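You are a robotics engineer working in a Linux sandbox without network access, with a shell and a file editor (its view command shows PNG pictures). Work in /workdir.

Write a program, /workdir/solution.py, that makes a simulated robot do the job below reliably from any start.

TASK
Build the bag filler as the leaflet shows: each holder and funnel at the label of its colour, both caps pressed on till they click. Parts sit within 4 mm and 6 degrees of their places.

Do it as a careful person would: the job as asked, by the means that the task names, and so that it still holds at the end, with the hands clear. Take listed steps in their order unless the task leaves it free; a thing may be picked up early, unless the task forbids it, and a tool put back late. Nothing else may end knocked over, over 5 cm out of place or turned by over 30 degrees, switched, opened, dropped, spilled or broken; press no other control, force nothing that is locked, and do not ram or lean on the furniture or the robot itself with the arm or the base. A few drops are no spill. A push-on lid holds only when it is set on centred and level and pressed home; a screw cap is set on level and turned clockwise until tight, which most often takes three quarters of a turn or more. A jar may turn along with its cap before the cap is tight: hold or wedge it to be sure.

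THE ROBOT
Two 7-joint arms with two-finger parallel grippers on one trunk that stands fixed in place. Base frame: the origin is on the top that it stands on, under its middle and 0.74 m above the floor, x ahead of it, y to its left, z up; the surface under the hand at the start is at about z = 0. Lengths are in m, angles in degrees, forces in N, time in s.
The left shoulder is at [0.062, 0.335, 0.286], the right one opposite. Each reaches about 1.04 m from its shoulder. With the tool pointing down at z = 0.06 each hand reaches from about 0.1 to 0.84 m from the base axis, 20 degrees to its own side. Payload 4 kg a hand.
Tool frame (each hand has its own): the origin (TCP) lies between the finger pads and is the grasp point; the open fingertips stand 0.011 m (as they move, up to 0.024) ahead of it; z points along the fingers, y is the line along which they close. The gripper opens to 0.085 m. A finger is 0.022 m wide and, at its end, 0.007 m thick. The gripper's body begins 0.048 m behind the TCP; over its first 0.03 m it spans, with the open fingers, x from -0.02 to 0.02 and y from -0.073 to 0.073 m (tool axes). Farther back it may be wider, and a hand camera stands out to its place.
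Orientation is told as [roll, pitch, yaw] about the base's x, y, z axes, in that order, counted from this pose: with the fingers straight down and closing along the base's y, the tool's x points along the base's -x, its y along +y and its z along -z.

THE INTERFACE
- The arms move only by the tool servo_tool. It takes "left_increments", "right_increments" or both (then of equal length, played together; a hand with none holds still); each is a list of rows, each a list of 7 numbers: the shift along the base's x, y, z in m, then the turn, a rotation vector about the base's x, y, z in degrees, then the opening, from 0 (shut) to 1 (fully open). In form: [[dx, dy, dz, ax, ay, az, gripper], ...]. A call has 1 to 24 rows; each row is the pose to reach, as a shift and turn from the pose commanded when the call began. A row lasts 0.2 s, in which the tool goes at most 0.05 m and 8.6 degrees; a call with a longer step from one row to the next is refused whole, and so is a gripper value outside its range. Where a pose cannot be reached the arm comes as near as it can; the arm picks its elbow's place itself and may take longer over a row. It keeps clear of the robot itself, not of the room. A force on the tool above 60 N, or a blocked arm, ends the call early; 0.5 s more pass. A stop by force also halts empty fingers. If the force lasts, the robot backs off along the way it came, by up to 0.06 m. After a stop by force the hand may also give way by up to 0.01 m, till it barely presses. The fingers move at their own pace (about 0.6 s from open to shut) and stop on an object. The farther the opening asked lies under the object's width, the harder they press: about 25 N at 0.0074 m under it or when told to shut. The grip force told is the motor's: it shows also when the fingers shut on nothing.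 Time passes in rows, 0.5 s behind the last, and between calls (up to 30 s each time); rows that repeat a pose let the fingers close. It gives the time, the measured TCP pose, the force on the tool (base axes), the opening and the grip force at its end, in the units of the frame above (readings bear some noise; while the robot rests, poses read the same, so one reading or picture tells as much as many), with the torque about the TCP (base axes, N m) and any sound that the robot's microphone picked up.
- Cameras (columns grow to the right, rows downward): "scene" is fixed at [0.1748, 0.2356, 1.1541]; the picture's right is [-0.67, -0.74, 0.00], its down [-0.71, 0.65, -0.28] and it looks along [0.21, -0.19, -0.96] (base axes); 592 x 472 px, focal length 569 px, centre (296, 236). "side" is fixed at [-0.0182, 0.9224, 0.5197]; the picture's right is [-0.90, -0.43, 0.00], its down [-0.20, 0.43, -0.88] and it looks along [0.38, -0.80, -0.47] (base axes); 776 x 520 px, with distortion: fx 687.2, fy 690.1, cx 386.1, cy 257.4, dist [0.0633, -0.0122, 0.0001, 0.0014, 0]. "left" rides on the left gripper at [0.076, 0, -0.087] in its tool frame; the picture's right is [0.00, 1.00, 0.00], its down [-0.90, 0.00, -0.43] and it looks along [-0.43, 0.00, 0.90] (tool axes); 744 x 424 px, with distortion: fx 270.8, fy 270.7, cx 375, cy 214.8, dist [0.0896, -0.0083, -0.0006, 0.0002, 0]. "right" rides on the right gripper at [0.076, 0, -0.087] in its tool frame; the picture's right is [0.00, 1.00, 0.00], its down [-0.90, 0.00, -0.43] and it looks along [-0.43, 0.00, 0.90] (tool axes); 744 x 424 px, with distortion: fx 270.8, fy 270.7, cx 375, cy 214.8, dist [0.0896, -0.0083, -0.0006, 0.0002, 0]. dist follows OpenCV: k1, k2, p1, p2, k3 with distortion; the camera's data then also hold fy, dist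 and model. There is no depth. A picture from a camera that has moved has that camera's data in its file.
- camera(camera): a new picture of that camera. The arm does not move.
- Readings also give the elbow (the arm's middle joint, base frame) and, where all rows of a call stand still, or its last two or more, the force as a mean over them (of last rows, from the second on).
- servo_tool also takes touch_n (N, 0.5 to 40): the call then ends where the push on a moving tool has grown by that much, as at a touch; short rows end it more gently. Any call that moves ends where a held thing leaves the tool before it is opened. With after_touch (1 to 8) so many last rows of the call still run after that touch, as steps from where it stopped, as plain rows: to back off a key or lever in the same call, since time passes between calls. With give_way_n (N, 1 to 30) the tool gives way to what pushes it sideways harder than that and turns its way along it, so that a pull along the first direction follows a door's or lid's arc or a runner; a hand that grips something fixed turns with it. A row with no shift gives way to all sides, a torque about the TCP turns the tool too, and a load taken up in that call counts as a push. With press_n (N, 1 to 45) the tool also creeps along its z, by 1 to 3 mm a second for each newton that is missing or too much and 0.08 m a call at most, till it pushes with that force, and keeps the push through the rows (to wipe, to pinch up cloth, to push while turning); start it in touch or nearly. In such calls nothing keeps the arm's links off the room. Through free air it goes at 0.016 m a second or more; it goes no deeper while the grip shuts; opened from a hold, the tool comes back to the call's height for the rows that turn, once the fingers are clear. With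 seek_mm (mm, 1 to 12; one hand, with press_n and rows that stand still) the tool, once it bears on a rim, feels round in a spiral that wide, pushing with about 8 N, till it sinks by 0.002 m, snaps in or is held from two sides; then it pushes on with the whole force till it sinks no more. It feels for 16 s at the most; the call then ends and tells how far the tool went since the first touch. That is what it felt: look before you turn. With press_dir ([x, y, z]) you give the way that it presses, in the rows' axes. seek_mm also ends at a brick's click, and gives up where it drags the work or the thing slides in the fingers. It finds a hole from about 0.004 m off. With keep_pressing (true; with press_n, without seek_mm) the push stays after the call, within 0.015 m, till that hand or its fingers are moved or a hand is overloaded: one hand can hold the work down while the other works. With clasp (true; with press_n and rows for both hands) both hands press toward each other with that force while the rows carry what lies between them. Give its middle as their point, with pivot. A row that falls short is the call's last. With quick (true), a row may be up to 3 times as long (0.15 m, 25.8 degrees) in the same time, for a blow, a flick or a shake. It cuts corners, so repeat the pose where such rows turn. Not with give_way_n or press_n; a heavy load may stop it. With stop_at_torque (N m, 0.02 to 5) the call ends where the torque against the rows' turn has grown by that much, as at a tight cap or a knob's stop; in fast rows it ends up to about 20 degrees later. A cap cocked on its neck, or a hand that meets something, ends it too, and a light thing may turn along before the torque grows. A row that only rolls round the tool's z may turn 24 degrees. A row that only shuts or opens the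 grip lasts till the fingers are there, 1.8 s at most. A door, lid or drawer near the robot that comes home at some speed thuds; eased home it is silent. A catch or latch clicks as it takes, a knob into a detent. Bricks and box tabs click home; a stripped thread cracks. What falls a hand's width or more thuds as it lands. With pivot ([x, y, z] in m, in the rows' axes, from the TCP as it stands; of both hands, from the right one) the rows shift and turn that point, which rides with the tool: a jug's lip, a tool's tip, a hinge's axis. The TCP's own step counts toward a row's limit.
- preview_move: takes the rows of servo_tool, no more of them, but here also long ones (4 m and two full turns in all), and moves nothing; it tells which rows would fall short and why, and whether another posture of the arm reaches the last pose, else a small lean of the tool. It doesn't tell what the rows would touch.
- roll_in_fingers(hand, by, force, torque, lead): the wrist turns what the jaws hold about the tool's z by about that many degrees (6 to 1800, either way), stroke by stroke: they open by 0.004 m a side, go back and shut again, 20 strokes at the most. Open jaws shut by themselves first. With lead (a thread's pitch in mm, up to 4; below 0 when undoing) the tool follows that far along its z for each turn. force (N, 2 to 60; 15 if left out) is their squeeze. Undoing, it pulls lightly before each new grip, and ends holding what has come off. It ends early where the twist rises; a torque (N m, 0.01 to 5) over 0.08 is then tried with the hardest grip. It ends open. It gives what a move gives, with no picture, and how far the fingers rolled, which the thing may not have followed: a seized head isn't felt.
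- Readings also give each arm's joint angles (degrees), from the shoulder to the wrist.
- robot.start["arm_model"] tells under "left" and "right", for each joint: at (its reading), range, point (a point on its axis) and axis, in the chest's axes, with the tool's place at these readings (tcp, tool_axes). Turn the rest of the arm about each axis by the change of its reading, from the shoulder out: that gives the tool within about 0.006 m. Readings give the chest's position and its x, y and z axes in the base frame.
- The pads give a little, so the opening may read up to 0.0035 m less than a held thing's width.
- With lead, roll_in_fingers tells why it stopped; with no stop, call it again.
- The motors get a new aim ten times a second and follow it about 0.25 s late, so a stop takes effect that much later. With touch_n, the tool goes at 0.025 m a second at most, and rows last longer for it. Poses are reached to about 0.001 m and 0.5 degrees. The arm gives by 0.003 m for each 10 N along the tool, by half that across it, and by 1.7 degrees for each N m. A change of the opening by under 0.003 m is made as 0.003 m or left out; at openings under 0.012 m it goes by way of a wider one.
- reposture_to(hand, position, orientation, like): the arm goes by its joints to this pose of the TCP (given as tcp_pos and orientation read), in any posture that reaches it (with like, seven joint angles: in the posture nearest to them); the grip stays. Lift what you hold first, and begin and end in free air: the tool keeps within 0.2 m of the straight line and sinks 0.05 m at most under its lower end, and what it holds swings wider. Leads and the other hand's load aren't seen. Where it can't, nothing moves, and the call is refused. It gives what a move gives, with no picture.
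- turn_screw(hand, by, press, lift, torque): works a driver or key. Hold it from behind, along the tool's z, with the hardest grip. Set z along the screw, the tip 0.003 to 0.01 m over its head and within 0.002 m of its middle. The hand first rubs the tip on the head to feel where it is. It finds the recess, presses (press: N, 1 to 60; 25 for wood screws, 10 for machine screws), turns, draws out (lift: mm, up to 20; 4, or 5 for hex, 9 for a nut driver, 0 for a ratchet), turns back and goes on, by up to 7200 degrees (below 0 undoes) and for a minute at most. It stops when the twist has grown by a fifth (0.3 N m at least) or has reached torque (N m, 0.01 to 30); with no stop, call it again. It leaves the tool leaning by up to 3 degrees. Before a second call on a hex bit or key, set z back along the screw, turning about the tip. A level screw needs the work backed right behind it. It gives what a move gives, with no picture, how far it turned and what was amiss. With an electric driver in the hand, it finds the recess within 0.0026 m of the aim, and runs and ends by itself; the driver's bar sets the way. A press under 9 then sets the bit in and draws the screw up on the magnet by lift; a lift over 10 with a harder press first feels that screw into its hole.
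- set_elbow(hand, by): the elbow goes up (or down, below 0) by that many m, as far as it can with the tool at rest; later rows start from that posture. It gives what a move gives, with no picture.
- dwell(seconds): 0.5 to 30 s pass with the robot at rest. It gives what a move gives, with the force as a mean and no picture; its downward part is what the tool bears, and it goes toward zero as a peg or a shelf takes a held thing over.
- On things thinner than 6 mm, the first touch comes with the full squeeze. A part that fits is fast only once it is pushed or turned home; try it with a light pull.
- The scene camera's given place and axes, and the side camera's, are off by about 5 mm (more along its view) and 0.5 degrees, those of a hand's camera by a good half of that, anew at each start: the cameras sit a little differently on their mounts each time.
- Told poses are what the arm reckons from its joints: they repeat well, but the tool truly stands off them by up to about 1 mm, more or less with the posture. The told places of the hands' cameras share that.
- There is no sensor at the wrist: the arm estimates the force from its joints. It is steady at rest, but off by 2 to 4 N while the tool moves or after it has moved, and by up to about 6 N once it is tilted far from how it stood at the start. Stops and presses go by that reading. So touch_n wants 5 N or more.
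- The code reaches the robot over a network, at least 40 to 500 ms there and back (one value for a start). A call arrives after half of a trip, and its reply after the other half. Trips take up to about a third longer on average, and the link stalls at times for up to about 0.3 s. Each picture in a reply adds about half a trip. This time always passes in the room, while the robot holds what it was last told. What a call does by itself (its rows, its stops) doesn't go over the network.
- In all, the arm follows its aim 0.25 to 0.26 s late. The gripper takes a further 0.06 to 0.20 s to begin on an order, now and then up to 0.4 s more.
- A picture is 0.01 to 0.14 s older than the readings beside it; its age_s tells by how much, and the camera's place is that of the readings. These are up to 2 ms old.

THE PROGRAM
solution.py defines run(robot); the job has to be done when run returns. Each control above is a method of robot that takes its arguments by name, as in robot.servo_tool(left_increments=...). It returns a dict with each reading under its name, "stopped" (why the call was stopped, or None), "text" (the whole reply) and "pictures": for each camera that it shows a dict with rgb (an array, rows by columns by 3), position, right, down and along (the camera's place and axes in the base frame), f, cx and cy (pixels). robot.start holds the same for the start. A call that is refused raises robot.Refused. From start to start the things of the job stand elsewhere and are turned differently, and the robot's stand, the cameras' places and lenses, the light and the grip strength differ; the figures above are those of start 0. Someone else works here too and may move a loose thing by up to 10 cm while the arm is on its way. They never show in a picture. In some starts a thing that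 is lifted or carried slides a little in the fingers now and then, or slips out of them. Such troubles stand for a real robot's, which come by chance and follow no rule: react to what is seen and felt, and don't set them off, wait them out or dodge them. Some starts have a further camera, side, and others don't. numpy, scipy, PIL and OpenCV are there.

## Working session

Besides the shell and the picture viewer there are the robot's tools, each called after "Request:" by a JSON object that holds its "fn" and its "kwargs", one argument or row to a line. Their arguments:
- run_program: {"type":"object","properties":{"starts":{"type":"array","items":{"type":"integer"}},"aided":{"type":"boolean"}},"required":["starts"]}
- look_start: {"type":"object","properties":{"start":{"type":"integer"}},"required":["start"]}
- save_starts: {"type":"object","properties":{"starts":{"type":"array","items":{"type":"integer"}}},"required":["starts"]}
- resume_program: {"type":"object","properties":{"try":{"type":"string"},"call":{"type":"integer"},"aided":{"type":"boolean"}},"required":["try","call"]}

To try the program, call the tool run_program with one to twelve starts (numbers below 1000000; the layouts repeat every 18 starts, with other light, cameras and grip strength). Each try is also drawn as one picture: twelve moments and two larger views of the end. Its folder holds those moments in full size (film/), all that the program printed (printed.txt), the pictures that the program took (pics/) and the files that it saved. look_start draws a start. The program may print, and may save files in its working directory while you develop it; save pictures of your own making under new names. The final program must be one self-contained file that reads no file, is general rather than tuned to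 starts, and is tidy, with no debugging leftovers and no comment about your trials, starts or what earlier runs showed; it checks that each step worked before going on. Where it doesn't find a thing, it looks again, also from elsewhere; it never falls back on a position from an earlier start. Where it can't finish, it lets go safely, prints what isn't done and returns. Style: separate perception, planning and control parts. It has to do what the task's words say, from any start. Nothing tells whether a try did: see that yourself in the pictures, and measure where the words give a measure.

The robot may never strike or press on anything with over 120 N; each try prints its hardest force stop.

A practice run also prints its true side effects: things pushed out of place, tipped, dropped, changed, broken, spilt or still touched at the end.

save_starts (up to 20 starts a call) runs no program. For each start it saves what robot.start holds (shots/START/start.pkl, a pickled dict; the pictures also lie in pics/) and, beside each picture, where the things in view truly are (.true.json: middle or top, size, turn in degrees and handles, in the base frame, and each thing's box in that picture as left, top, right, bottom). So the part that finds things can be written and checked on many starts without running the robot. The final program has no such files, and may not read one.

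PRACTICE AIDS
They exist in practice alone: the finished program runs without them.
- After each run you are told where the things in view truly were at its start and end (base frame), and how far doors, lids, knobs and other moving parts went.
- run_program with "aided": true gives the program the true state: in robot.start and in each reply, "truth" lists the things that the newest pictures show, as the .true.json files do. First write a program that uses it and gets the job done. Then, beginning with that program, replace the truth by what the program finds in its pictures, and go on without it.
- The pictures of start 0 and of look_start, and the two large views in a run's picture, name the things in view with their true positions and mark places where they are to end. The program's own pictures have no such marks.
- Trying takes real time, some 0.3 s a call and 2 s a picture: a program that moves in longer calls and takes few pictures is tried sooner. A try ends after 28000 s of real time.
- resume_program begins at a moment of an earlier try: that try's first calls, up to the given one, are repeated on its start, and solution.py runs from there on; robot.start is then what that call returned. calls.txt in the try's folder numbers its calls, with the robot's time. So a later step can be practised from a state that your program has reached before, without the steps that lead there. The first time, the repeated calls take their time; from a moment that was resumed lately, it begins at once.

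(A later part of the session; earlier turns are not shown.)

```bash
cd /workdir && ls && wc -l src/*.py tools/*.py && cat src/00_head.py src/10_shapes.py
```

```text
pics
runs
shots
solution.py
src
start0
tools
view
  121 src/00_head.py
  105 src/10_shapes.py
   57 src/12_things.py
  154 src/20_view.py
  120 src/24_fit.py
  166 src/28_find.py
  314 src/40_kin.py
  142 src/60_hand.py
   72 tools/ba.py
   29 tools/exp_show.py
   24 tools/exp_survey.py
   53 tools/explib.py
   57 tools/explib2.py
   47 tools/explib3.py
   17 tools/k0.py
    6 tools/lib.py
   23 tools/mock.py
   15 tools/mont.py
   19 tools/ortho.py
   14 tools/ov.py
   34 tools/pl.py
   17 tools/prof.py
   19 tools/room.py
   17 tools/room2.py
    7 tools/seelog.py
    8 tools/t2.py
   25 tools/t_kin.py
 1682 total
"""Builds the bag filler: holders, uprights, deck, caps, funnels and stoppers, in the leaflet's order.

The file has five parts: geometry, the models of the things, perception (pictures -> poses),
planning (poses -> grasps and arm paths) and control (the moves, their checks and the job itself).
Lengths are in m, angles in degrees, and a pose is a 4 x 4 matrix in the robot's base frame.
"""
import itertools
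from dataclasses import dataclass, field
from functools import cached_property

import cv2
import numpy as np
from scipy import ndimage
from scipy.sparse import csr_matrix
from scipy.sparse.csgraph import dijkstra
from scipy.spatial.transform import Rotation
from scipy.special import softmax

# ======================================================================================================
# Geometry
# ======================================================================================================

X, Y, Z = np.eye(3)


def shift(x=0.0, y=0.0, z=0.0):
    pose = np.eye(4)
    pose[:3, 3] = x, y, z
    return pose


def turn(axis, degrees):
    pose = np.eye(4)
    pose[:3, :3] = Rotation.from_rotvec(np.asarray(axis, float) * np.radians(degrees)).as_matrix()
    return pose


def frame(x_axis, y_axis, z_axis, origin):
    pose = np.eye(4)
    pose[:3] = np.column_stack([x_axis, y_axis, z_axis, origin])
    return pose


def inverse(pose):
    result = np.eye(4)
    result[:3, :3] = pose[:3, :3].T
    result[:3, 3] = -pose[:3, :3].T @ pose[:3, 3]
    return result


def carry(pose, points):
    """Points given in the pose's frame, in the frame outside."""
    return np.asarray(points) @ pose[:3, :3].T + pose[:3, 3]


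def unit(vectors):
    return vectors / np.maximum(np.linalg.norm(vectors, axis=-1, keepdims=True), 1e-12)


def nudged(pose, step):
    """The pose shifted by step[:3] and turned about its own origin by step[3:] (radians, outer axes)."""
    result = pose.copy()
    result[:3, :3] = Rotation.from_rotvec(step[3:]).as_matrix() @ pose[:3, :3]
    result[:3, 3] += step[:3]
    return result


def step_between(start, end):
    """The step for which nudged(start, step) is end."""
    return np.r_[end[:3, 3] - start[:3, 3], Rotation.from_matrix(end[:3, :3] @ start[:3, :3].T).as_rotvec()]


def angle_between(a, b):
    return np.degrees(np.arccos(np.clip(unit(a) @ unit(b), -1, 1)))


def heading(direction):
    return np.degrees(np.arctan2(direction[1], direction[0]))


def level_direction(degrees):
    return np.array([np.cos(np.radians(degrees)), np.sin(np.radians(degrees)), 0.0])


@dataclass
class Solid:
    """A box with rounded upright corners; with corners as large as it is wide, a cylinder."""
    pose: np.ndarray
    half: tuple
    corner: float = 0.0

    def moved(self, pose):
        return Solid(pose @ self.pose, self.half, self.corner)


def box(xs, ys, zs):
    spans = np.array([xs, ys, zs], float)
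    return Solid(shift(*spans.mean(1)), tuple(np.ptp(spans, axis=1) / 2))


def cylinder(radius, zs, x=0.0, y=0.0):
    return Solid(shift(x, y, np.mean(zs)), (radius, radius, np.ptp(zs) / 2), radius)


def distance_to(solids, points, reach=0.12):
    """Signed distance from each point to the nearest solid; at most reach."""
    flat = points.reshape(-1, 3)
    nearest = np.full(len(flat), reach)
    low, high = flat.min(0) - reach, flat.max(0) + reach
    for solid in solids:
        axes, middle = solid.pose[:3, :3], solid.pose[:3, 3]
        extent = np.abs(axes) @ solid.half
        if (middle + extent < low).any() or (middle - extent > high).any():
            continue
        x, y, z = np.abs(axes.T @ (flat - middle).T) - np.array(solid.half)[:, None]
        x, y = x + solid.corner, y + solid.corner
        side = np.hypot(np.maximum(x, 0), np.maximum(y, 0)) + np.minimum(np.maximum(x, y), 0) - solid.corner
        gap = np.hypot(np.maximum(side, 0), np.maximum(z, 0)) + np.minimum(np.maximum(side, z), 0)
        np.minimum(nearest, gap, out=nearest)
    return nearest.reshape(points.shape[:-1])


# ======================================================================================================
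# Models: shapes
# ======================================================================================================

class Loft:
    """A body through a stack of rounded rectangles, given in mm as height, half length, half width, corner."""

    def __init__(self, rings, x=0.0, y=0.0):
        self.rings, self.middle = np.array(rings, float) / 1000, np.array([x, y, 0]) / 1000

    def depth(self, points):
        """About how far inside the points lie; below zero outside."""
        x, y, z = np.moveaxis(points - self.middle, -1, 0)
        heights = self.rings[:, 0]
        half_x, half_y, corner = (np.interp(z, heights, column) for column in self.rings.T[1:])
        x, y = np.abs(x) - half_x + corner, np.abs(y) - half_y + corner
        side = np.hypot(np.maximum(x, 0), np.maximum(y, 0)) + np.minimum(np.maximum(x, y), 0) - corner
        return np.minimum(-side, np.minimum(z - heights[0], heights[-1] - z))

    def mesh(self):
        """Corner points by ring and by turn, closed at both ends, and the normals of the faces between them."""
        count = 48 if self.rings[:, 3].any() else 4
        angles = (np.arange(count) + 0.5) * 2 * np.pi / count
        outward = np.column_stack([np.cos(angles), np.sin(angles)])
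        rings = np.vstack([self.rings[0] * [1, 0, 0, 0], self.rings, self.rings[-1] * [1, 0, 0, 0]])[:, None]
        flat = np.sign(outward) * (rings[..., 1:3] - rings[..., 3:]) + outward * rings[..., 3:]
        corners = np.dstack([flat, np.broadcast_to(rings[..., 0], flat.shape[:2])]) + self.middle
        turned = np.roll(corners, -1, axis=1)
        return corners, unit(np.cross(turned[1:] - corners[:-1], corners[1:] - turned[:-1]))


def turned_loft(profile, x=0.0, y=0.0):
    """A round body from pairs of height and radius."""
    return Loft([(z, radius, radius, radius) for z, radius in profile], x, y)


def slab(length, width, zs, corner=0.0, x=0.0, y=0.0):
    return Loft([(z, length / 2, width / 2, corner) for z in zs], x, y)


class Shape:
    """Bodies, less their hollows, with printed patches on them; and the edges that a picture may show."""

    def __init__(self, bodies, hollows=(), patches=(), spacing=0.0015):
        self.bodies, self.hollows = bodies, hollows
        self.corners = np.vstack([body.mesh()[0].reshape(-1, 3) for body in bodies])
        self.low, self.high = self.corners.min(0), self.corners.max(0)
        self.middle = (self.low + self.high) / 2
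        edges = [self._edges(loft) for loft in (*bodies, *hollows)] + [self._outline(patch) for patch in patches]
        starts, ends, first, second, printed = map(np.concatenate, zip(*edges))
        counts = np.ceil(np.linalg.norm(ends - starts, axis=1) / spacing - 1e-6).astype(int)
        counts[((first * second).sum(1) > 0.9999) & ~printed] = 0
        which = np.repeat(np.arange(len(counts)), counts)
        shares = (np.arange(len(which)) - (np.cumsum(counts) - counts)[which] + 0.5) / counts[which]
        self.points = starts[which] + shares[:, None] * (ends - starts)[which]
        self.tangents, self.faces = unit(ends - starts)[which], np.stack([first[which], second[which]])
        self.printed, self.creased = printed[which], (self.faces[0] * self.faces[1]).sum(1) < 0.6
        scattered = np.random.default_rng(0).uniform(self.low, self.high, (2000, 3))
        self.core = scattered[self.depth(scattered) > 0.001][:40]

    def _edges(self, loft):
        corners, normals = loft.mesh()
        if loft in self.hollows:
            mouths = self.depth(corners[[0, -1], 0] + [-0.0004 * Z, 0.0004 * Z]) < 0
            normals[[0, -1]] *= np.where(mouths, -1, 1)[:, None, None]
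            normals = -normals
        around = corners[1:-1], np.roll(corners, -1, axis=1)[1:-1], normals[:-1], normals[1:]
        upward = corners[:-1], corners[1:], np.roll(normals, 1, axis=1), normals
        columns = [np.vstack([a.reshape(-1, 3), b.reshape(-1, 3)]) for a, b in zip(around, upward)]
        return *columns, np.zeros(len(columns[0]), bool)

    @staticmethod
    def _outline(patch):
        ring = patch.mesh()[0][1]
        up = np.tile(Z, (len(ring), 1))
        return ring, np.roll(ring, -1, axis=0), up, up, np.ones(len(ring), bool)

    def depth(self, points):
        inside = np.max([body.depth(points) for body in self.bodies], axis=0)
        for hollow in self.hollows:
            inside = np.minimum(inside, -hollow.depth(points))
        return inside

    def resting(self, tipped):
        """The pose in which the shape, turned so, lies on the plane z = 0 with its middle over the origin."""
        x, y, _ = carry(tipped, self.middle)
        return shift(-x, -y, -carry(tipped, self.corners)[:, 2].min()) @ tipped

    def hides(self, eye, points, margin=0.00015, steps=40):
        """Which of the points the shape hides from the eye; all in the shape's own frame."""
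        rays = eye - points
        bounds = (np.array([self.low, self.high])[:, None] - points) / np.where(rays == 0, 1e-9, rays)
        enter, leave = np.maximum(bounds.min(0).max(1), 0), np.minimum(bounds.max(0).min(1), 1)
        hidden = enter < leave
        shares = np.linspace(enter[hidden], leave[hidden], steps + 1)[1:, :, None]
        hidden[hidden] = (self.depth(points[hidden] + shares * rays[hidden]) > margin).any(0)
        return hidden

    def edges_from(self, eye):
        """The edge points that face the eye, as indices, and which of them are rims with a gap behind."""
        facing = ((eye - self.points) * self.faces).sum(2) > 0
        rim = facing[0] != facing[1]
        chosen = np.flatnonzero(rim | (facing[0] & (self.creased | self.printed)))
        return chosen, rim[chosen] | self.printed[chosen]
```

```bash
cd /workdir && cat src/12_things.py src/20_view.py
```

```text
# ======================================================================================================
# Models: the things of the job (sizes in mm, each about the middle of its underside)
# ======================================================================================================

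COLOURS = ("red", "yellow", "green")
STATIONS, ENDS = (-80, 0, 80), (-138, 138)
BOARD_TOP = 0.008


@dataclass(eq=False)
class Kind:
    """A kind of thing. Tips are the ways it can rest, upright first; it looks the same again after
    period degrees about its own axis, where 0 means round."""
    name: str
    shape: Shape
    period: int
    tips: tuple = (np.eye(4),)


LABELS = [slab(66, 22, (26, 26), x=x, y=-36) for x in STATIONS]
BASE = Kind("base", Shape(
    [slab(320, 104, (2, 26), 5)],
    [slab(53.5, 37.5, (18, 26), x=x) for x in STATIONS] + [slab(12.7, 40.8, (2, 26), x=x) for x in ENDS],
    LABELS, spacing=0.002), 360)
HOLDER = Kind("holder", Shape(
    [Loft([(0, 24.7, 16.7, 2), (1.3, 25.85, 17.85, 3), (52, 25.85, 17.85, 3)])], [slab(46.6, 30.8, (3, 52), 1)]),
    180, (np.eye(4), turn(X, 90), turn(Y, 90), turn(X, 180)))
UPRIGHT = Kind("upright", Shape(
    [Loft([(0, 4.7, 18.7, 0), (1.5, 6, 20, 0), (20, 6, 20, 0), (20, 6, 29, 0), (118, 6, 29, 0)]),
     turned_loft([(118, 5), (137.5, 5), (140, 3.4)])]),
    180, (np.eye(4), turn(Y, 90), turn(X, 90)))
DECK = Kind("deck", Shape(
    [slab(308, 58, (0, 10), 6)],
    [turned_loft([(0, 18.7), (10, 18.7)], x) for x in STATIONS] + [turned_loft([(0, 5.6), (10, 5.6)], x) for x in ENDS],
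    spacing=0.002), 180)
CAP = Kind("cap", Shape(
    [turned_loft([(0, 11.1), (15.8, 11.1), (17.6, 9.3), (19, 3.5)])], [turned_loft([(0, 5.5), (13, 5.5)])],
    spacing=0.001), 0, (np.eye(4), turn(Y, 88), turn(Y, 180)))
FUNNEL = Kind("funnel", Shape(
    [turned_loft([(0, 14), (30.5, 14), (36.5, 18), (44, 18), (44, 23), (66, 29), (84, 29)])],
    [turned_loft([(0, 11), (44, 11), (47, 11.7), (47, 19.6), (66, 26.4), (84, 26.4)])]),
    0, (np.eye(4), turn(Y, 77), turn(Y, 180)))
STOPPER = Kind("stopper", Shape(
    [turned_loft([(0, 8), (4, 10.2), (16, 10.2), (16, 15.5), (18, 15.5), (23, 4), (58, 4), (58, 7), (60, 8.9),
                  (77, 8.9), (78, 8)])], spacing=0.001),
    0, (np.eye(4), turn(Y, 96.5), turn(Y, 180)))
FUNNEL_BOARD = Kind("funnel board", Shape(
    [slab(270, 320, (0, 8))] + [turned_loft([(8, 15), (18, 15)], x, -10) for x in (-88, 0, 88)]
    + [turned_loft([(8, 9.5), (24, 9.5)], x, 95) for x in (-88, 0, 88)],
    [turned_loft([(8, 11), (18, 11)], x, -10) for x in (-88, 0, 88)], spacing=0.003), 360)
FRAME_BOARD = Kind("frame board", Shape(
    [slab(270, 320, (0, 8))] + [slab(6, 36, (8, 22), x=x + side, y=70) for x in (-95, -20) for side in (-9.5, 9.5)]
    + [slab(72, 8, (8, 16), x=85, y=y) for y in (-115, 115)], spacing=0.003), 360)
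BOARDS = FUNNEL_BOARD, FRAME_BOARD
LEAFLET = Kind("leaflet", Shape([slab(420, 324, (0, 4))], spacing=0.004), 360, (turn(X, 54),))

# ======================================================================================================
# Perception: pictures
# ======================================================================================================

DIRECTIONS = 8
MATERIALS = (*COLOURS, "brown", "black", "white")
PALM_SPHERES = [(0.006, y, -0.068, 0.013) for y in (-0.024, -0.012, 0, 0.012, 0.024)]


class View:
    """A picture of a hand's camera. The mount is that camera's error of place, shared by all its pictures."""

    def __init__(self, picture, mount, opening):
        self.rgb = np.asarray(picture["rgb"], np.uint8)
        axes = Rotation.from_matrix(np.column_stack([picture[name] for name in ("right", "down", "along")]))
        self.told, self.mount = frame(*axes.as_matrix().T, picture["position"]), mount
        self.focal = np.array([picture["f"], picture.get("fy", picture["f"])])
        self.centre = np.array([picture["cx"], picture["cy"]])
        self.lens = picture.get("dist", np.zeros(5))
        self.tool = self.told @ inverse(CAMERA_MOUNT)
        spheres = gripper_spheres(opening)
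        self.gripper = np.vstack([spheres[spheres[:, 2] > -0.088], PALM_SPHERES])

    @property
    def pose(self):
        return self.told @ self.mount

    @property
    def eye(self):
        return self.pose[:3, 3]

    @cached_property
    def colours(self):
        return self.rgb.astype(np.float32)

    def shades(self):
        """Logarithms of the colours over the colour of the table, so that light and cast count little."""
        pixels = self.colours[::4, ::4][self.open_pixels[::4, ::4] > 0] + 5
        tints = np.ptp(np.log(pixels), axis=1)
        pixels = pixels[(tints < np.quantile(tints, 0.3) + 0.05)]
        white = np.median(pixels[pixels.sum(1) >= np.median(pixels.sum(1))], axis=0)
        return np.log(self.colours / white + 0.04)

    @cached_property
    def layers(self):
        """Maps, from 0 to 255, of the edges in each direction and of each material."""
        shades = self.shades()
        edges = edge_maps(shades)
        maps = [*edges, *material_maps(shades, edges.max(0))]
        return (255 * np.array(maps) * self.open_pixels).astype(np.uint8)

    def project(self, points):
        """Pixel places (column, row) of points; far off the picture for those that the camera cannot face."""
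        x, y, depth = np.moveaxis(carry(inverse(self.pose), points), -1, 0)
        ahead = depth > 0.55 * np.hypot(x, y)
        depth = np.where(ahead, depth, 1.0)
        x, y = np.where(ahead, x / depth, -2.0), np.where(ahead, y / depth, -2.0)
        k1, k2, p1, p2, k3 = self.lens
        square = x * x + y * y
        radial = 1 + square * (k1 + square * (k2 + square * k3))
        return np.stack([x * radial + 2 * p1 * x * y + p2 * (square + 2 * x * x),
                         y * radial + p1 * (square + 2 * y * y) + 2 * p2 * x * y], -1) * self.focal + self.centre

    def framed(self, pixels, border=4):
        return ((pixels > border) & (pixels < np.array(self.rgb.shape[1::-1]) - 1 - border)).all(-1)

    def past_gripper(self, points, margin=0.002):
        """Which points the hand's own fingers leave in sight."""
        rays, middles = points.reshape(-1, 3) - self.eye, carry(self.tool, self.gripper[:, :3]) - self.eye
        lengths = np.linalg.norm(rays, axis=1, keepdims=True)
        along = rays / lengths @ middles.T
        depth = (self.gripper[:, 3] + margin) ** 2 - (middles ** 2).sum(1) + along ** 2
        hidden = (depth > 0) & (along - np.sqrt(np.maximum(depth, 0)) < lengths)
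        return ~hidden.any(1).reshape(points.shape[:-1])

    @cached_property
    def open_pixels(self):
        """A mask of the pixels that look past the gripper."""
        rows, columns = self.rgb.shape[:2]
        pixels = np.stack(np.meshgrid(np.arange(1.5, columns, 4), np.arange(1.5, rows, 4)), -1)
        rays = cv2.undistortPoints(((pixels - self.centre) / self.focal).reshape(-1, 1, 2), np.eye(3), self.lens)
        far = carry(self.pose, np.insert(rays[:, 0], 2, 1.0, axis=1)).reshape(*pixels.shape[:2], 3)
        mask = cv2.resize(self.past_gripper(far).astype(np.uint8), (columns, rows), interpolation=cv2.INTER_NEAREST)
        return cv2.erode(mask, np.ones((5, 5)), borderValue=0)

    def lookup(self, image, points):
        """The image's values where the points show, and whether they show at all."""
        pixels = self.project(points)
        return sample(image, pixels), sample(self.open_pixels, pixels) > 0

    def material_at(self, material, points):
        values, shown = self.lookup(self.layers[DIRECTIONS + MATERIALS.index(material)], points)
        return values / 255, shown


def ramp(values, zero, one):
    return np.clip((values - zero) / (one - zero), 0, 1)


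def material_maps(shades, edges):
    """How much each pixel looks like each of the materials."""
    red, green, blue = cv2.split(cv2.GaussianBlur(shades, (0, 0), 0.8))
    warm, sallow, light = red - green, green - blue, np.maximum(red, green)
    grey = ramp(np.hypot(warm, 0.6 * sallow), 0.15, 0.07)
    reds, yellows = ramp(warm - 0.5 * sallow, 0.25, 0.42), ramp(sallow - warm, 0.3, 0.55) * ramp(warm, 0, 0.12)
    browns = ramp(light, -0.45, -0.8) * ramp(warm, 0.18, 0.28) * (1 - reds) * (1 - yellows)
    whites = grey * ramp(light, -0.9, -0.55) * ramp(cv2.GaussianBlur(edges, (0, 0), 3), 0.03, 0.25)
    return reds, yellows, ramp(warm, -0.06, -0.2) * ramp(sallow, 0.05, 0.2), browns, grey * ramp(light, -0.6, -1), whites


def edge_maps(shades):
    """For each direction across an edge, how clearly such an edge runs at or next to each pixel."""
    smooth = cv2.GaussianBlur(np.logaddexp(shades, np.float32(-2)), (0, 0), 0.9)
    across, down = (cv2.Sobel(smooth, -1, dx, 1 - dx, scale=1 / 8) for dx in (1, 0))
    total, even, skew = (cv2.GaussianBlur(cv2.transform(product, np.ones((1, 3))), (0, 0), 0.9) for product in (
        across ** 2 + down ** 2, across ** 2 - down ** 2, 2 * across * down))
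    strength = np.sqrt(np.hypot(even, skew))
    ridge = np.maximum(strength - cv2.GaussianBlur(strength, (0, 0), 2.5), 0) ** 2
    clear = ridge / (ridge + 0.012 ** 2)
    angles = 2 * np.pi * np.arange(DIRECTIONS, dtype=np.float32) / DIRECTIONS
    aligned = [np.maximum(even * np.cos(angle) + skew * np.sin(angle), 0) / (total + 1e-9) for angle in angles]
    return np.array([cv2.GaussianBlur(cv2.dilate(clear * share ** 2, np.ones((3, 3))), (0, 0), 1) for share in aligned])


def direction_of(normals):
    """Which of the edge maps holds edges with these normals (column, row)."""
    return np.round(np.arctan2(normals[..., 1], normals[..., 0]) / np.pi * DIRECTIONS).astype(int) % DIRECTIONS


def sample(image, pixels):
    """The image's values at pixel places of any shape; zero outside."""
    flat = pixels.reshape(-1, 2).astype(np.float32)
    padded = np.resize(flat, (len(flat) // 512 + 1, 512, 2))
    values = cv2.remap(image, padded, None, cv2.INTER_LINEAR).reshape(-1, *image.shape[2:])
    return values[:len(flat)].reshape(pixels.shape[:-1] + image.shape[2:])


def ground_grid(xs, ys, z=0.0):
    return np.stack(np.broadcast_arrays(xs[:, None], ys[None], z), -1)


def find_wall(views, outward, span):
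    """How far out the table meets a wall: a long straight step from light to dark. None if none shows."""
    offsets, along = np.arange(*span, 0.003), np.arange(-0.9, 0.9, 0.01)
    points = offsets[:, None, None] * outward + along[:, None] * np.cross(Z, outward)
    support = np.zeros((len(offsets) - 9, len(along)), bool)
    for view in views:
        shades, shown = view.lookup(view.shades(), points)
        runs = np.lib.stride_tricks.sliding_window_view(np.where(shown, shades.mean(-1), np.nan), 10, axis=0)
        step = runs[..., :4].min(-1) - runs[..., 6:].max(-1)
        support |= (step > 0.1) & (np.ptp(runs[..., :4], axis=-1) < step) & (np.ptp(shades[:-9], axis=-1) < 0.3)
    lengths = ndimage.uniform_filter1d(support.sum(1) * 0.01, 3)
    return offsets[np.argmax(lengths)] + 0.0135 if lengths.max() > 0.1 else None
```

```bash
cd /workdir && cat src/24_fit.py src/28_find.py
```

```text
# ======================================================================================================
# Perception: fitting shapes to the edges in pictures
# ======================================================================================================

@dataclass(eq=False)
class Thing:
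    kind: Kind
    pose: np.ndarray
    colour: str = ""

    @property
    def shape(self):
        return self.kind.shape

    @property
    def middle(self):
        return carry(self.pose, self.shape.middle)

    def hides(self, eye, points):
        inward = inverse(self.pose)
        return self.shape.hides(carry(inward, eye), carry(inward, points))


class Sighting:
    """The edges of one thing that one picture should show."""

    def __init__(self, view, thing, others=(), gap=3.0):
        self.view, self.thing = view, thing
        shape = thing.shape
        chosen, rim = shape.edges_from(carry(inverse(thing.pose), view.eye))
        self.points, self.tangents, self.rim = shape.points[chosen], shape.tangents[chosen], rim
        pixels, normals = self.in_picture()
        cells = np.column_stack([pixels // gap, np.abs(normals[:, 0]) > 0.7, rim]) @ [4, 4096, 2, 1]
        keep = np.unique(cells, return_index=True)[1]
        keep = keep[view.framed(pixels[keep])]
        places = carry(thing.pose, self.points[keep])
        shown = view.past_gripper(places)
        for blocker in (thing, *others):
            shown[shown] = ~blocker.hides(view.eye, places[shown])
        self._keep(keep[shown])

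    def _keep(self, which):
        self.points, self.tangents, self.rim = self.points[which], self.tangents[which], self.rim[which]

    def __len__(self):
        return len(self.points)

    def in_picture(self):
        """Where the edge points show, and the directions across the edges there."""
        pixels, ahead = self.view.project(carry(self.thing.pose, [self.points, self.points + 0.0002 * self.tangents]))
        return pixels, unit(ahead - pixels)[:, ::-1] * [1, -1]

    def match(self, reach):
        """How far across each edge the picture's own edge lies, in pixels, and how clear it is, from 0 to 1."""
        pixels, normals = self.in_picture()
        offsets = np.arange(-reach - 2, reach + 2.1, 0.5)
        lines = pixels[:, None] + offsets[:, None] * normals[:, None]
        beside = normals[:, None, ::-1] * [1, -1]
        colours = sample(self.view.colours, np.stack([lines - 1.2 * beside, lines, lines + 1.2 * beside])).mean(0)
        slopes = np.linalg.norm(colours[:, 3:] - colours[:, :-3], axis=2)
        before, here, after = slopes[:, :-2], slopes[:, 1:-1], slopes[:, 2:]
        offsets = offsets[1:-4] + 0.75 + 0.25 * (after - before) / np.maximum(2 * here - before - after, 1e-6)
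        levels = colours.mean(2)[:, 2:-3] + 30
        clearness = np.where((here > before) & (here >= after), here ** 2 / (here ** 2 + (0.07 * levels) ** 2), 0)
        worth = clearness * (here / levels) ** 0.3 / (1 + (offsets / reach) ** 2 * 2)
        best = np.arange(len(self)), worth.argmax(1)
        return np.clip(offsets[best], -reach - 1, reach + 1), clearness[best]

    def equations(self, reach):
        """Misses in pixels, their weights, and how a shift of each edge point in the room would change them."""
        misses, clearness = self.match(reach)
        places, normals = carry(self.thing.pose, self.points), self.in_picture()[1]
        moved = self.view.project(places + 0.0001 * np.vstack([np.zeros(3), np.eye(3)])[:, None])
        slopes = ((moved[1:] - moved[0]) * normals).sum(2).T / 0.0001
        weights = clearness * np.where(self.rim, 1, 0.4) / (1 + (misses / (0.3 * reach)) ** 2) ** 2
        return misses, weights, slopes, places

    def agreement(self):
        """For each edge point, how well the picture bears it out, from 0 to 1."""
        misses, clearness = self.match(2)
        return clearness * np.exp(-0.5 * (misses / 0.8) ** 2)


def stiffness(spreads, axes=np.eye(3)):
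    """How firmly a pose is believed, from its spreads along (m) and about (degrees) the axes."""
    both = np.kron(np.eye(2), axes)
    return both @ np.diag(np.r_[spreads[:3], np.radians(spreads[3:])] ** -2.0) @ both.T


LOOSE = stiffness((0.02, 0.02, 0.004, 8, 8, 20))
FLAT = stiffness((0.02, 0.02, 0.0003, 0.1, 0.1, 20))
MOUNT_BELIEF = stiffness((0.003, 0.003, 0.003, 0.35, 0.35, 0.35))


def moments(slopes, places, pivot):
    """From the effects of shifting points, the effects of shifting them all and of turning them about a pivot."""
    return np.hstack([slopes, np.cross(places - pivot, slopes)])


def fit(thing, views, belief=LOOSE, others=(), reaches=(6, 4, 3, 2, 2), expected=None):
    """Moves the thing till its edges lie on those in the views; belief ties it to the expected pose."""
    expected = thing.pose if expected is None else expected
    for reach in reaches:
        offset = step_between(nudged(expected, np.zeros(6)), thing.pose)
        offset[:3] = thing.middle - carry(expected, thing.shape.middle)
        matrix, vector = belief.copy(), -belief @ offset
        for sighting in sightings(thing, views, others):
            misses, weights, slopes, places = sighting.equations(reach)
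            rows = moments(slopes, places, thing.middle)
            weighted = rows.T * weights * min(1, 60 / len(sighting)) ** 0.5
            matrix, vector = matrix + weighted @ rows, vector + weighted @ misses
        centring = shift(*thing.shape.middle)
        thing.pose = nudged(thing.pose @ centring, np.linalg.solve(matrix, vector)) @ inverse(centring)
    return thing


def sightings(thing, views, others=()):
    others = [other for other in others if other is not thing]
    return [sighting for sighting in (Sighting(view, thing, others) for view in views) if len(sighting) >= 8]


# ======================================================================================================
# Perception: finding things
# ======================================================================================================

TABLE_XS, TABLE_YS = np.arange(-0.06, 0.74, 0.004), np.arange(-0.72, 0.96, 0.004)
SIGHT = 0.5


def nearest_views(views, point, count, size=0.03):
    """The views that show the place best: near ones, the newest first among equals, from differing sides."""
    probes = point + size * np.array([X, -X, Y, -Y, 0 * Z])
    rays = np.array([view.eye - point for view in views])
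    merits = np.array([view.lookup(view.open_pixels, probes)[1].mean() for view in views]) ** 2
    distances = np.linalg.norm(rays, axis=1)
    merits *= (distances < SIGHT + size) / np.maximum(distances, 0.15) ** 2 * np.linspace(0.95, 1, len(views))
    chosen = []
    while len(chosen) < count and merits.max() > 1:
        best = np.argmax(merits)
        chosen.append(views[best])
        merits *= 1 - np.exp((unit(rays) @ unit(rays[best]) - 1) / 0.03) * 0.8
        merits[best] = 0
    return chosen


def peaks(scores, spacing, least):
    """Indices of the local maxima, the highest first."""
    tops = np.argwhere((scores == ndimage.maximum_filter(scores, spacing)) & (scores > least))
    return [tuple(index) for index in tops[np.argsort(-scores[tuple(tops.T)])]]


def support(thing, views, others=()):
    """How well the views bear the thing out, from 0 to 1, by its edges and its material."""
    earned = possible = 0.0
    for sighting in sightings(thing, views, others):
        weights = np.where(sighting.rim, 1, 0.4) * min(1, 60 / len(sighting)) ** 0.5
        earned, possible = earned + weights @ sighting.agreement(), possible + weights.sum()
    score = earned / (possible + 3)
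    if thing.colour:
        core, shares = carry(thing.pose, thing.shape.core), []
        for view in views:
            values, shown = view.material_at(thing.colour, core)
            for other in others:
                shown &= other is thing or ~other.hides(view.eye, core)
            shares += list(values[shown])
        score *= ramp(np.sum(shares) / (len(shares) + 1), 0, 0.5)
    return score


def flat_guesses(kind, height, views):
    """Poses at which the outline of a flat thing's top, at that height, lies on edges; the best first."""
    ground = ground_grid(TABLE_XS, TABLE_YS, height)
    evidence, counts = np.zeros((DIRECTIONS, *ground.shape[:2]), np.float32), np.full(ground.shape[:2], 0.3, np.float32)
    for view in views:
        pixels = view.project(ground)
        shown = (sample(view.open_pixels, pixels) > 0) & (np.linalg.norm(ground - view.eye, axis=2) < SIGHT)
        along_x, along_y = (slope[shown] for slope in np.gradient(pixels, axis=(0, 1)))
        for index, angle in enumerate(np.pi * np.arange(DIRECTIONS) / DIRECTIONS):
            normals = (np.cos(angle) * along_y - np.sin(angle) * along_x)[:, ::-1] * [1, -1]
            evidence[index][shown] += layer_values(view, direction_of(normals), pixels[shown])
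        counts += shown
    border = int(np.linalg.norm(kind.shape.high[:2]) / 0.004) + 2
    evidence = np.pad((evidence / counts).astype(np.uint16), ((0, 0), (border, border), (border, border)))
    top = kind.shape.bodies[0].rings[-1, 0]
    rim = np.flatnonzero((np.abs(kind.shape.points[:, 2] - top) < 1e-4) & (kind.shape.printed | kind.shape.creased))
    rim, yaws = rim[::len(rim) // 120 + 1], np.arange(0, kind.period, 1.5)
    scores = np.zeros((len(yaws), *counts.shape), np.uint16)
    for score, yaw in zip(scores, yaws):
        cells = np.round(carry(turn(Z, yaw), kind.shape.points[rim]) / 0.004).astype(int) + border
        for (row, column, _), index in zip(cells, direction_of(carry(turn(Z, yaw + 90), kind.shape.tangents[rim]))):
            score += evidence[index, row:row + len(TABLE_XS), column:column + len(TABLE_YS)]
    best = scores.max(0)
    return [shift(TABLE_XS[row], TABLE_YS[column], height - top) @ turn(Z, yaws[scores[:, row, column].argmax()])
            for row, column in peaks(best, 9, 0.6 * best.max())[:3]]


def layer_values(view, layers, pixels):
    """For each pixel place, the value in its own layer of the view."""
    rows, columns = view.rgb.shape[:2]
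    stacked = np.stack([pixels[..., 0], np.clip(pixels[..., 1], 0, rows - 1) + layers * rows], -1)
    return sample(view.layers.reshape(-1, columns), stacked)


def material_places(material, heights, views, known):
    """Places where the views agree on the material and no known thing accounts for it; the best first."""
    found = []
    for height in heights:
        ground = ground_grid(TABLE_XS, TABLE_YS, height)
        sums, counts = np.zeros(ground.shape[:2]), np.full(ground.shape[:2], 0.5)
        for view in views:
            values, shown = view.material_at(material, ground)
            shown &= np.linalg.norm(ground - view.eye, axis=2) < SIGHT
            sums, counts = sums + values * shown, counts + shown
        scores = ndimage.gaussian_filter(ramp(sums / counts, 0.2, 1), 2.0)
        found += [(scores[index], ground[index]) for index in peaks(scores, 7, 0.08)]
    places = []
    for _, place in sorted(found, key=lambda pair: -pair[0]):
        if all(np.linalg.norm((place - other)[:2]) > 0.018 for other in places) \
                and not any(accounts_for(thing, place) for thing in known):
            places.append(place)
    return places


def accounts_for(thing, place):
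    local = carry(inverse(thing.pose), place)
    margin = [0.01, 0.01, 0.06] if thing.kind is LEAFLET else 0.004
    return thing.kind not in BOARDS and (local > thing.shape.low - margin).all() and (local < thing.shape.high + margin).all()


def scan(thing, views, shifts):
    """The best of the shifts for a thing whose turn is about right, and its score."""
    scores, weight = np.zeros(len(shifts)), 0.3
    core = carry(thing.pose, thing.shape.core[::2])
    for view in views:
        sighting = Sighting(view, thing, gap=5.0)
        if len(sighting) < 5:
            continue
        pixels, normals = sighting.in_picture()
        places, layers = carry(thing.pose, sighting.points), direction_of(normals)
        weights = np.where(sighting.rim, 1, 0.4)
        weights /= weights.sum()
        if thing.colour:
            places = np.vstack([places, core])
            layers = np.r_[layers, [DIRECTIONS + MATERIALS.index(thing.colour)] * len(core)]
            weights = np.r_[weights, [0.4 / len(core)] * len(core)]
        moved = view.project(places + 0.001 * np.vstack([np.zeros(3), np.eye(3)])[:, None]).astype(np.float32)
        pixels = moved[0] + np.tensordot(shifts.astype(np.float32) * 1000, moved[1:] - moved[0], 1)
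        scores, weight = scores + layer_values(view, layers, pixels) @ weights / 255, weight + 1
    return scores.max() / weight, shift(*shifts[scores.argmax()]) @ thing.pose


def square_of_shifts(first, second, reach, step):
    steps = np.arange(-reach, reach + step / 2, step)
    return (steps[:, None, None] * first + steps[:, None] * second).reshape(-1, 3)


def floor_heights(place, known):
    """The heights at which something near the place may stand: the table's, a board's, or either."""
    beyond = min([np.max(np.abs(carry(inverse(board.pose), place)[:2]) - board.shape.high[:2])
                  for board in known if board.kind in BOARDS], default=0.0)
    return [0.0] * (beyond > -0.02) + [BOARD_TOP] * (beyond < 0.03)


def resting_guesses(kind, place, heights):
    """The poses in which a thing of the kind may rest with its middle over the place."""
    for tip in kind.tips:
        standing = abs(tip[2, 2]) > 0.9
        for yaw in np.arange(0, kind.period or 1, 12) if standing else np.arange(0, 360, 15):
            for height in heights:
                yield shift(place[0], place[1], height) @ turn(Z, yaw) @ kind.shape.resting(tip)


def pose_near(kind, colour, place, views, known, reach=0.024):
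    """The thing of that kind that fits the views best near the place, and how well they bear it out."""
    views = nearest_views(views, place, 6)
    shifts = square_of_shifts(X, Y, reach, 0.003)
    rough = sorted((scan(Thing(kind, pose, colour), views[:4], shifts)
                    for pose in resting_guesses(kind, place, floor_heights(place, known))), key=lambda pair: -pair[0])
    things = []
    for score, pose in rough:
        if len(things) < 4 and score > max(0.75 * rough[0][0], 0.3) and all(
                angle_between(pose[:3, 2], thing.pose[:3, 2]) > 25 or len(things) < 2 for thing in things):
            things.append(Thing(kind, pose, colour))
    scores = [support(fit(thing, views, others=known), views, known) for thing in things]
    return (max(scores), things[np.argmax(scores)]) if things else (0.0, None)
```

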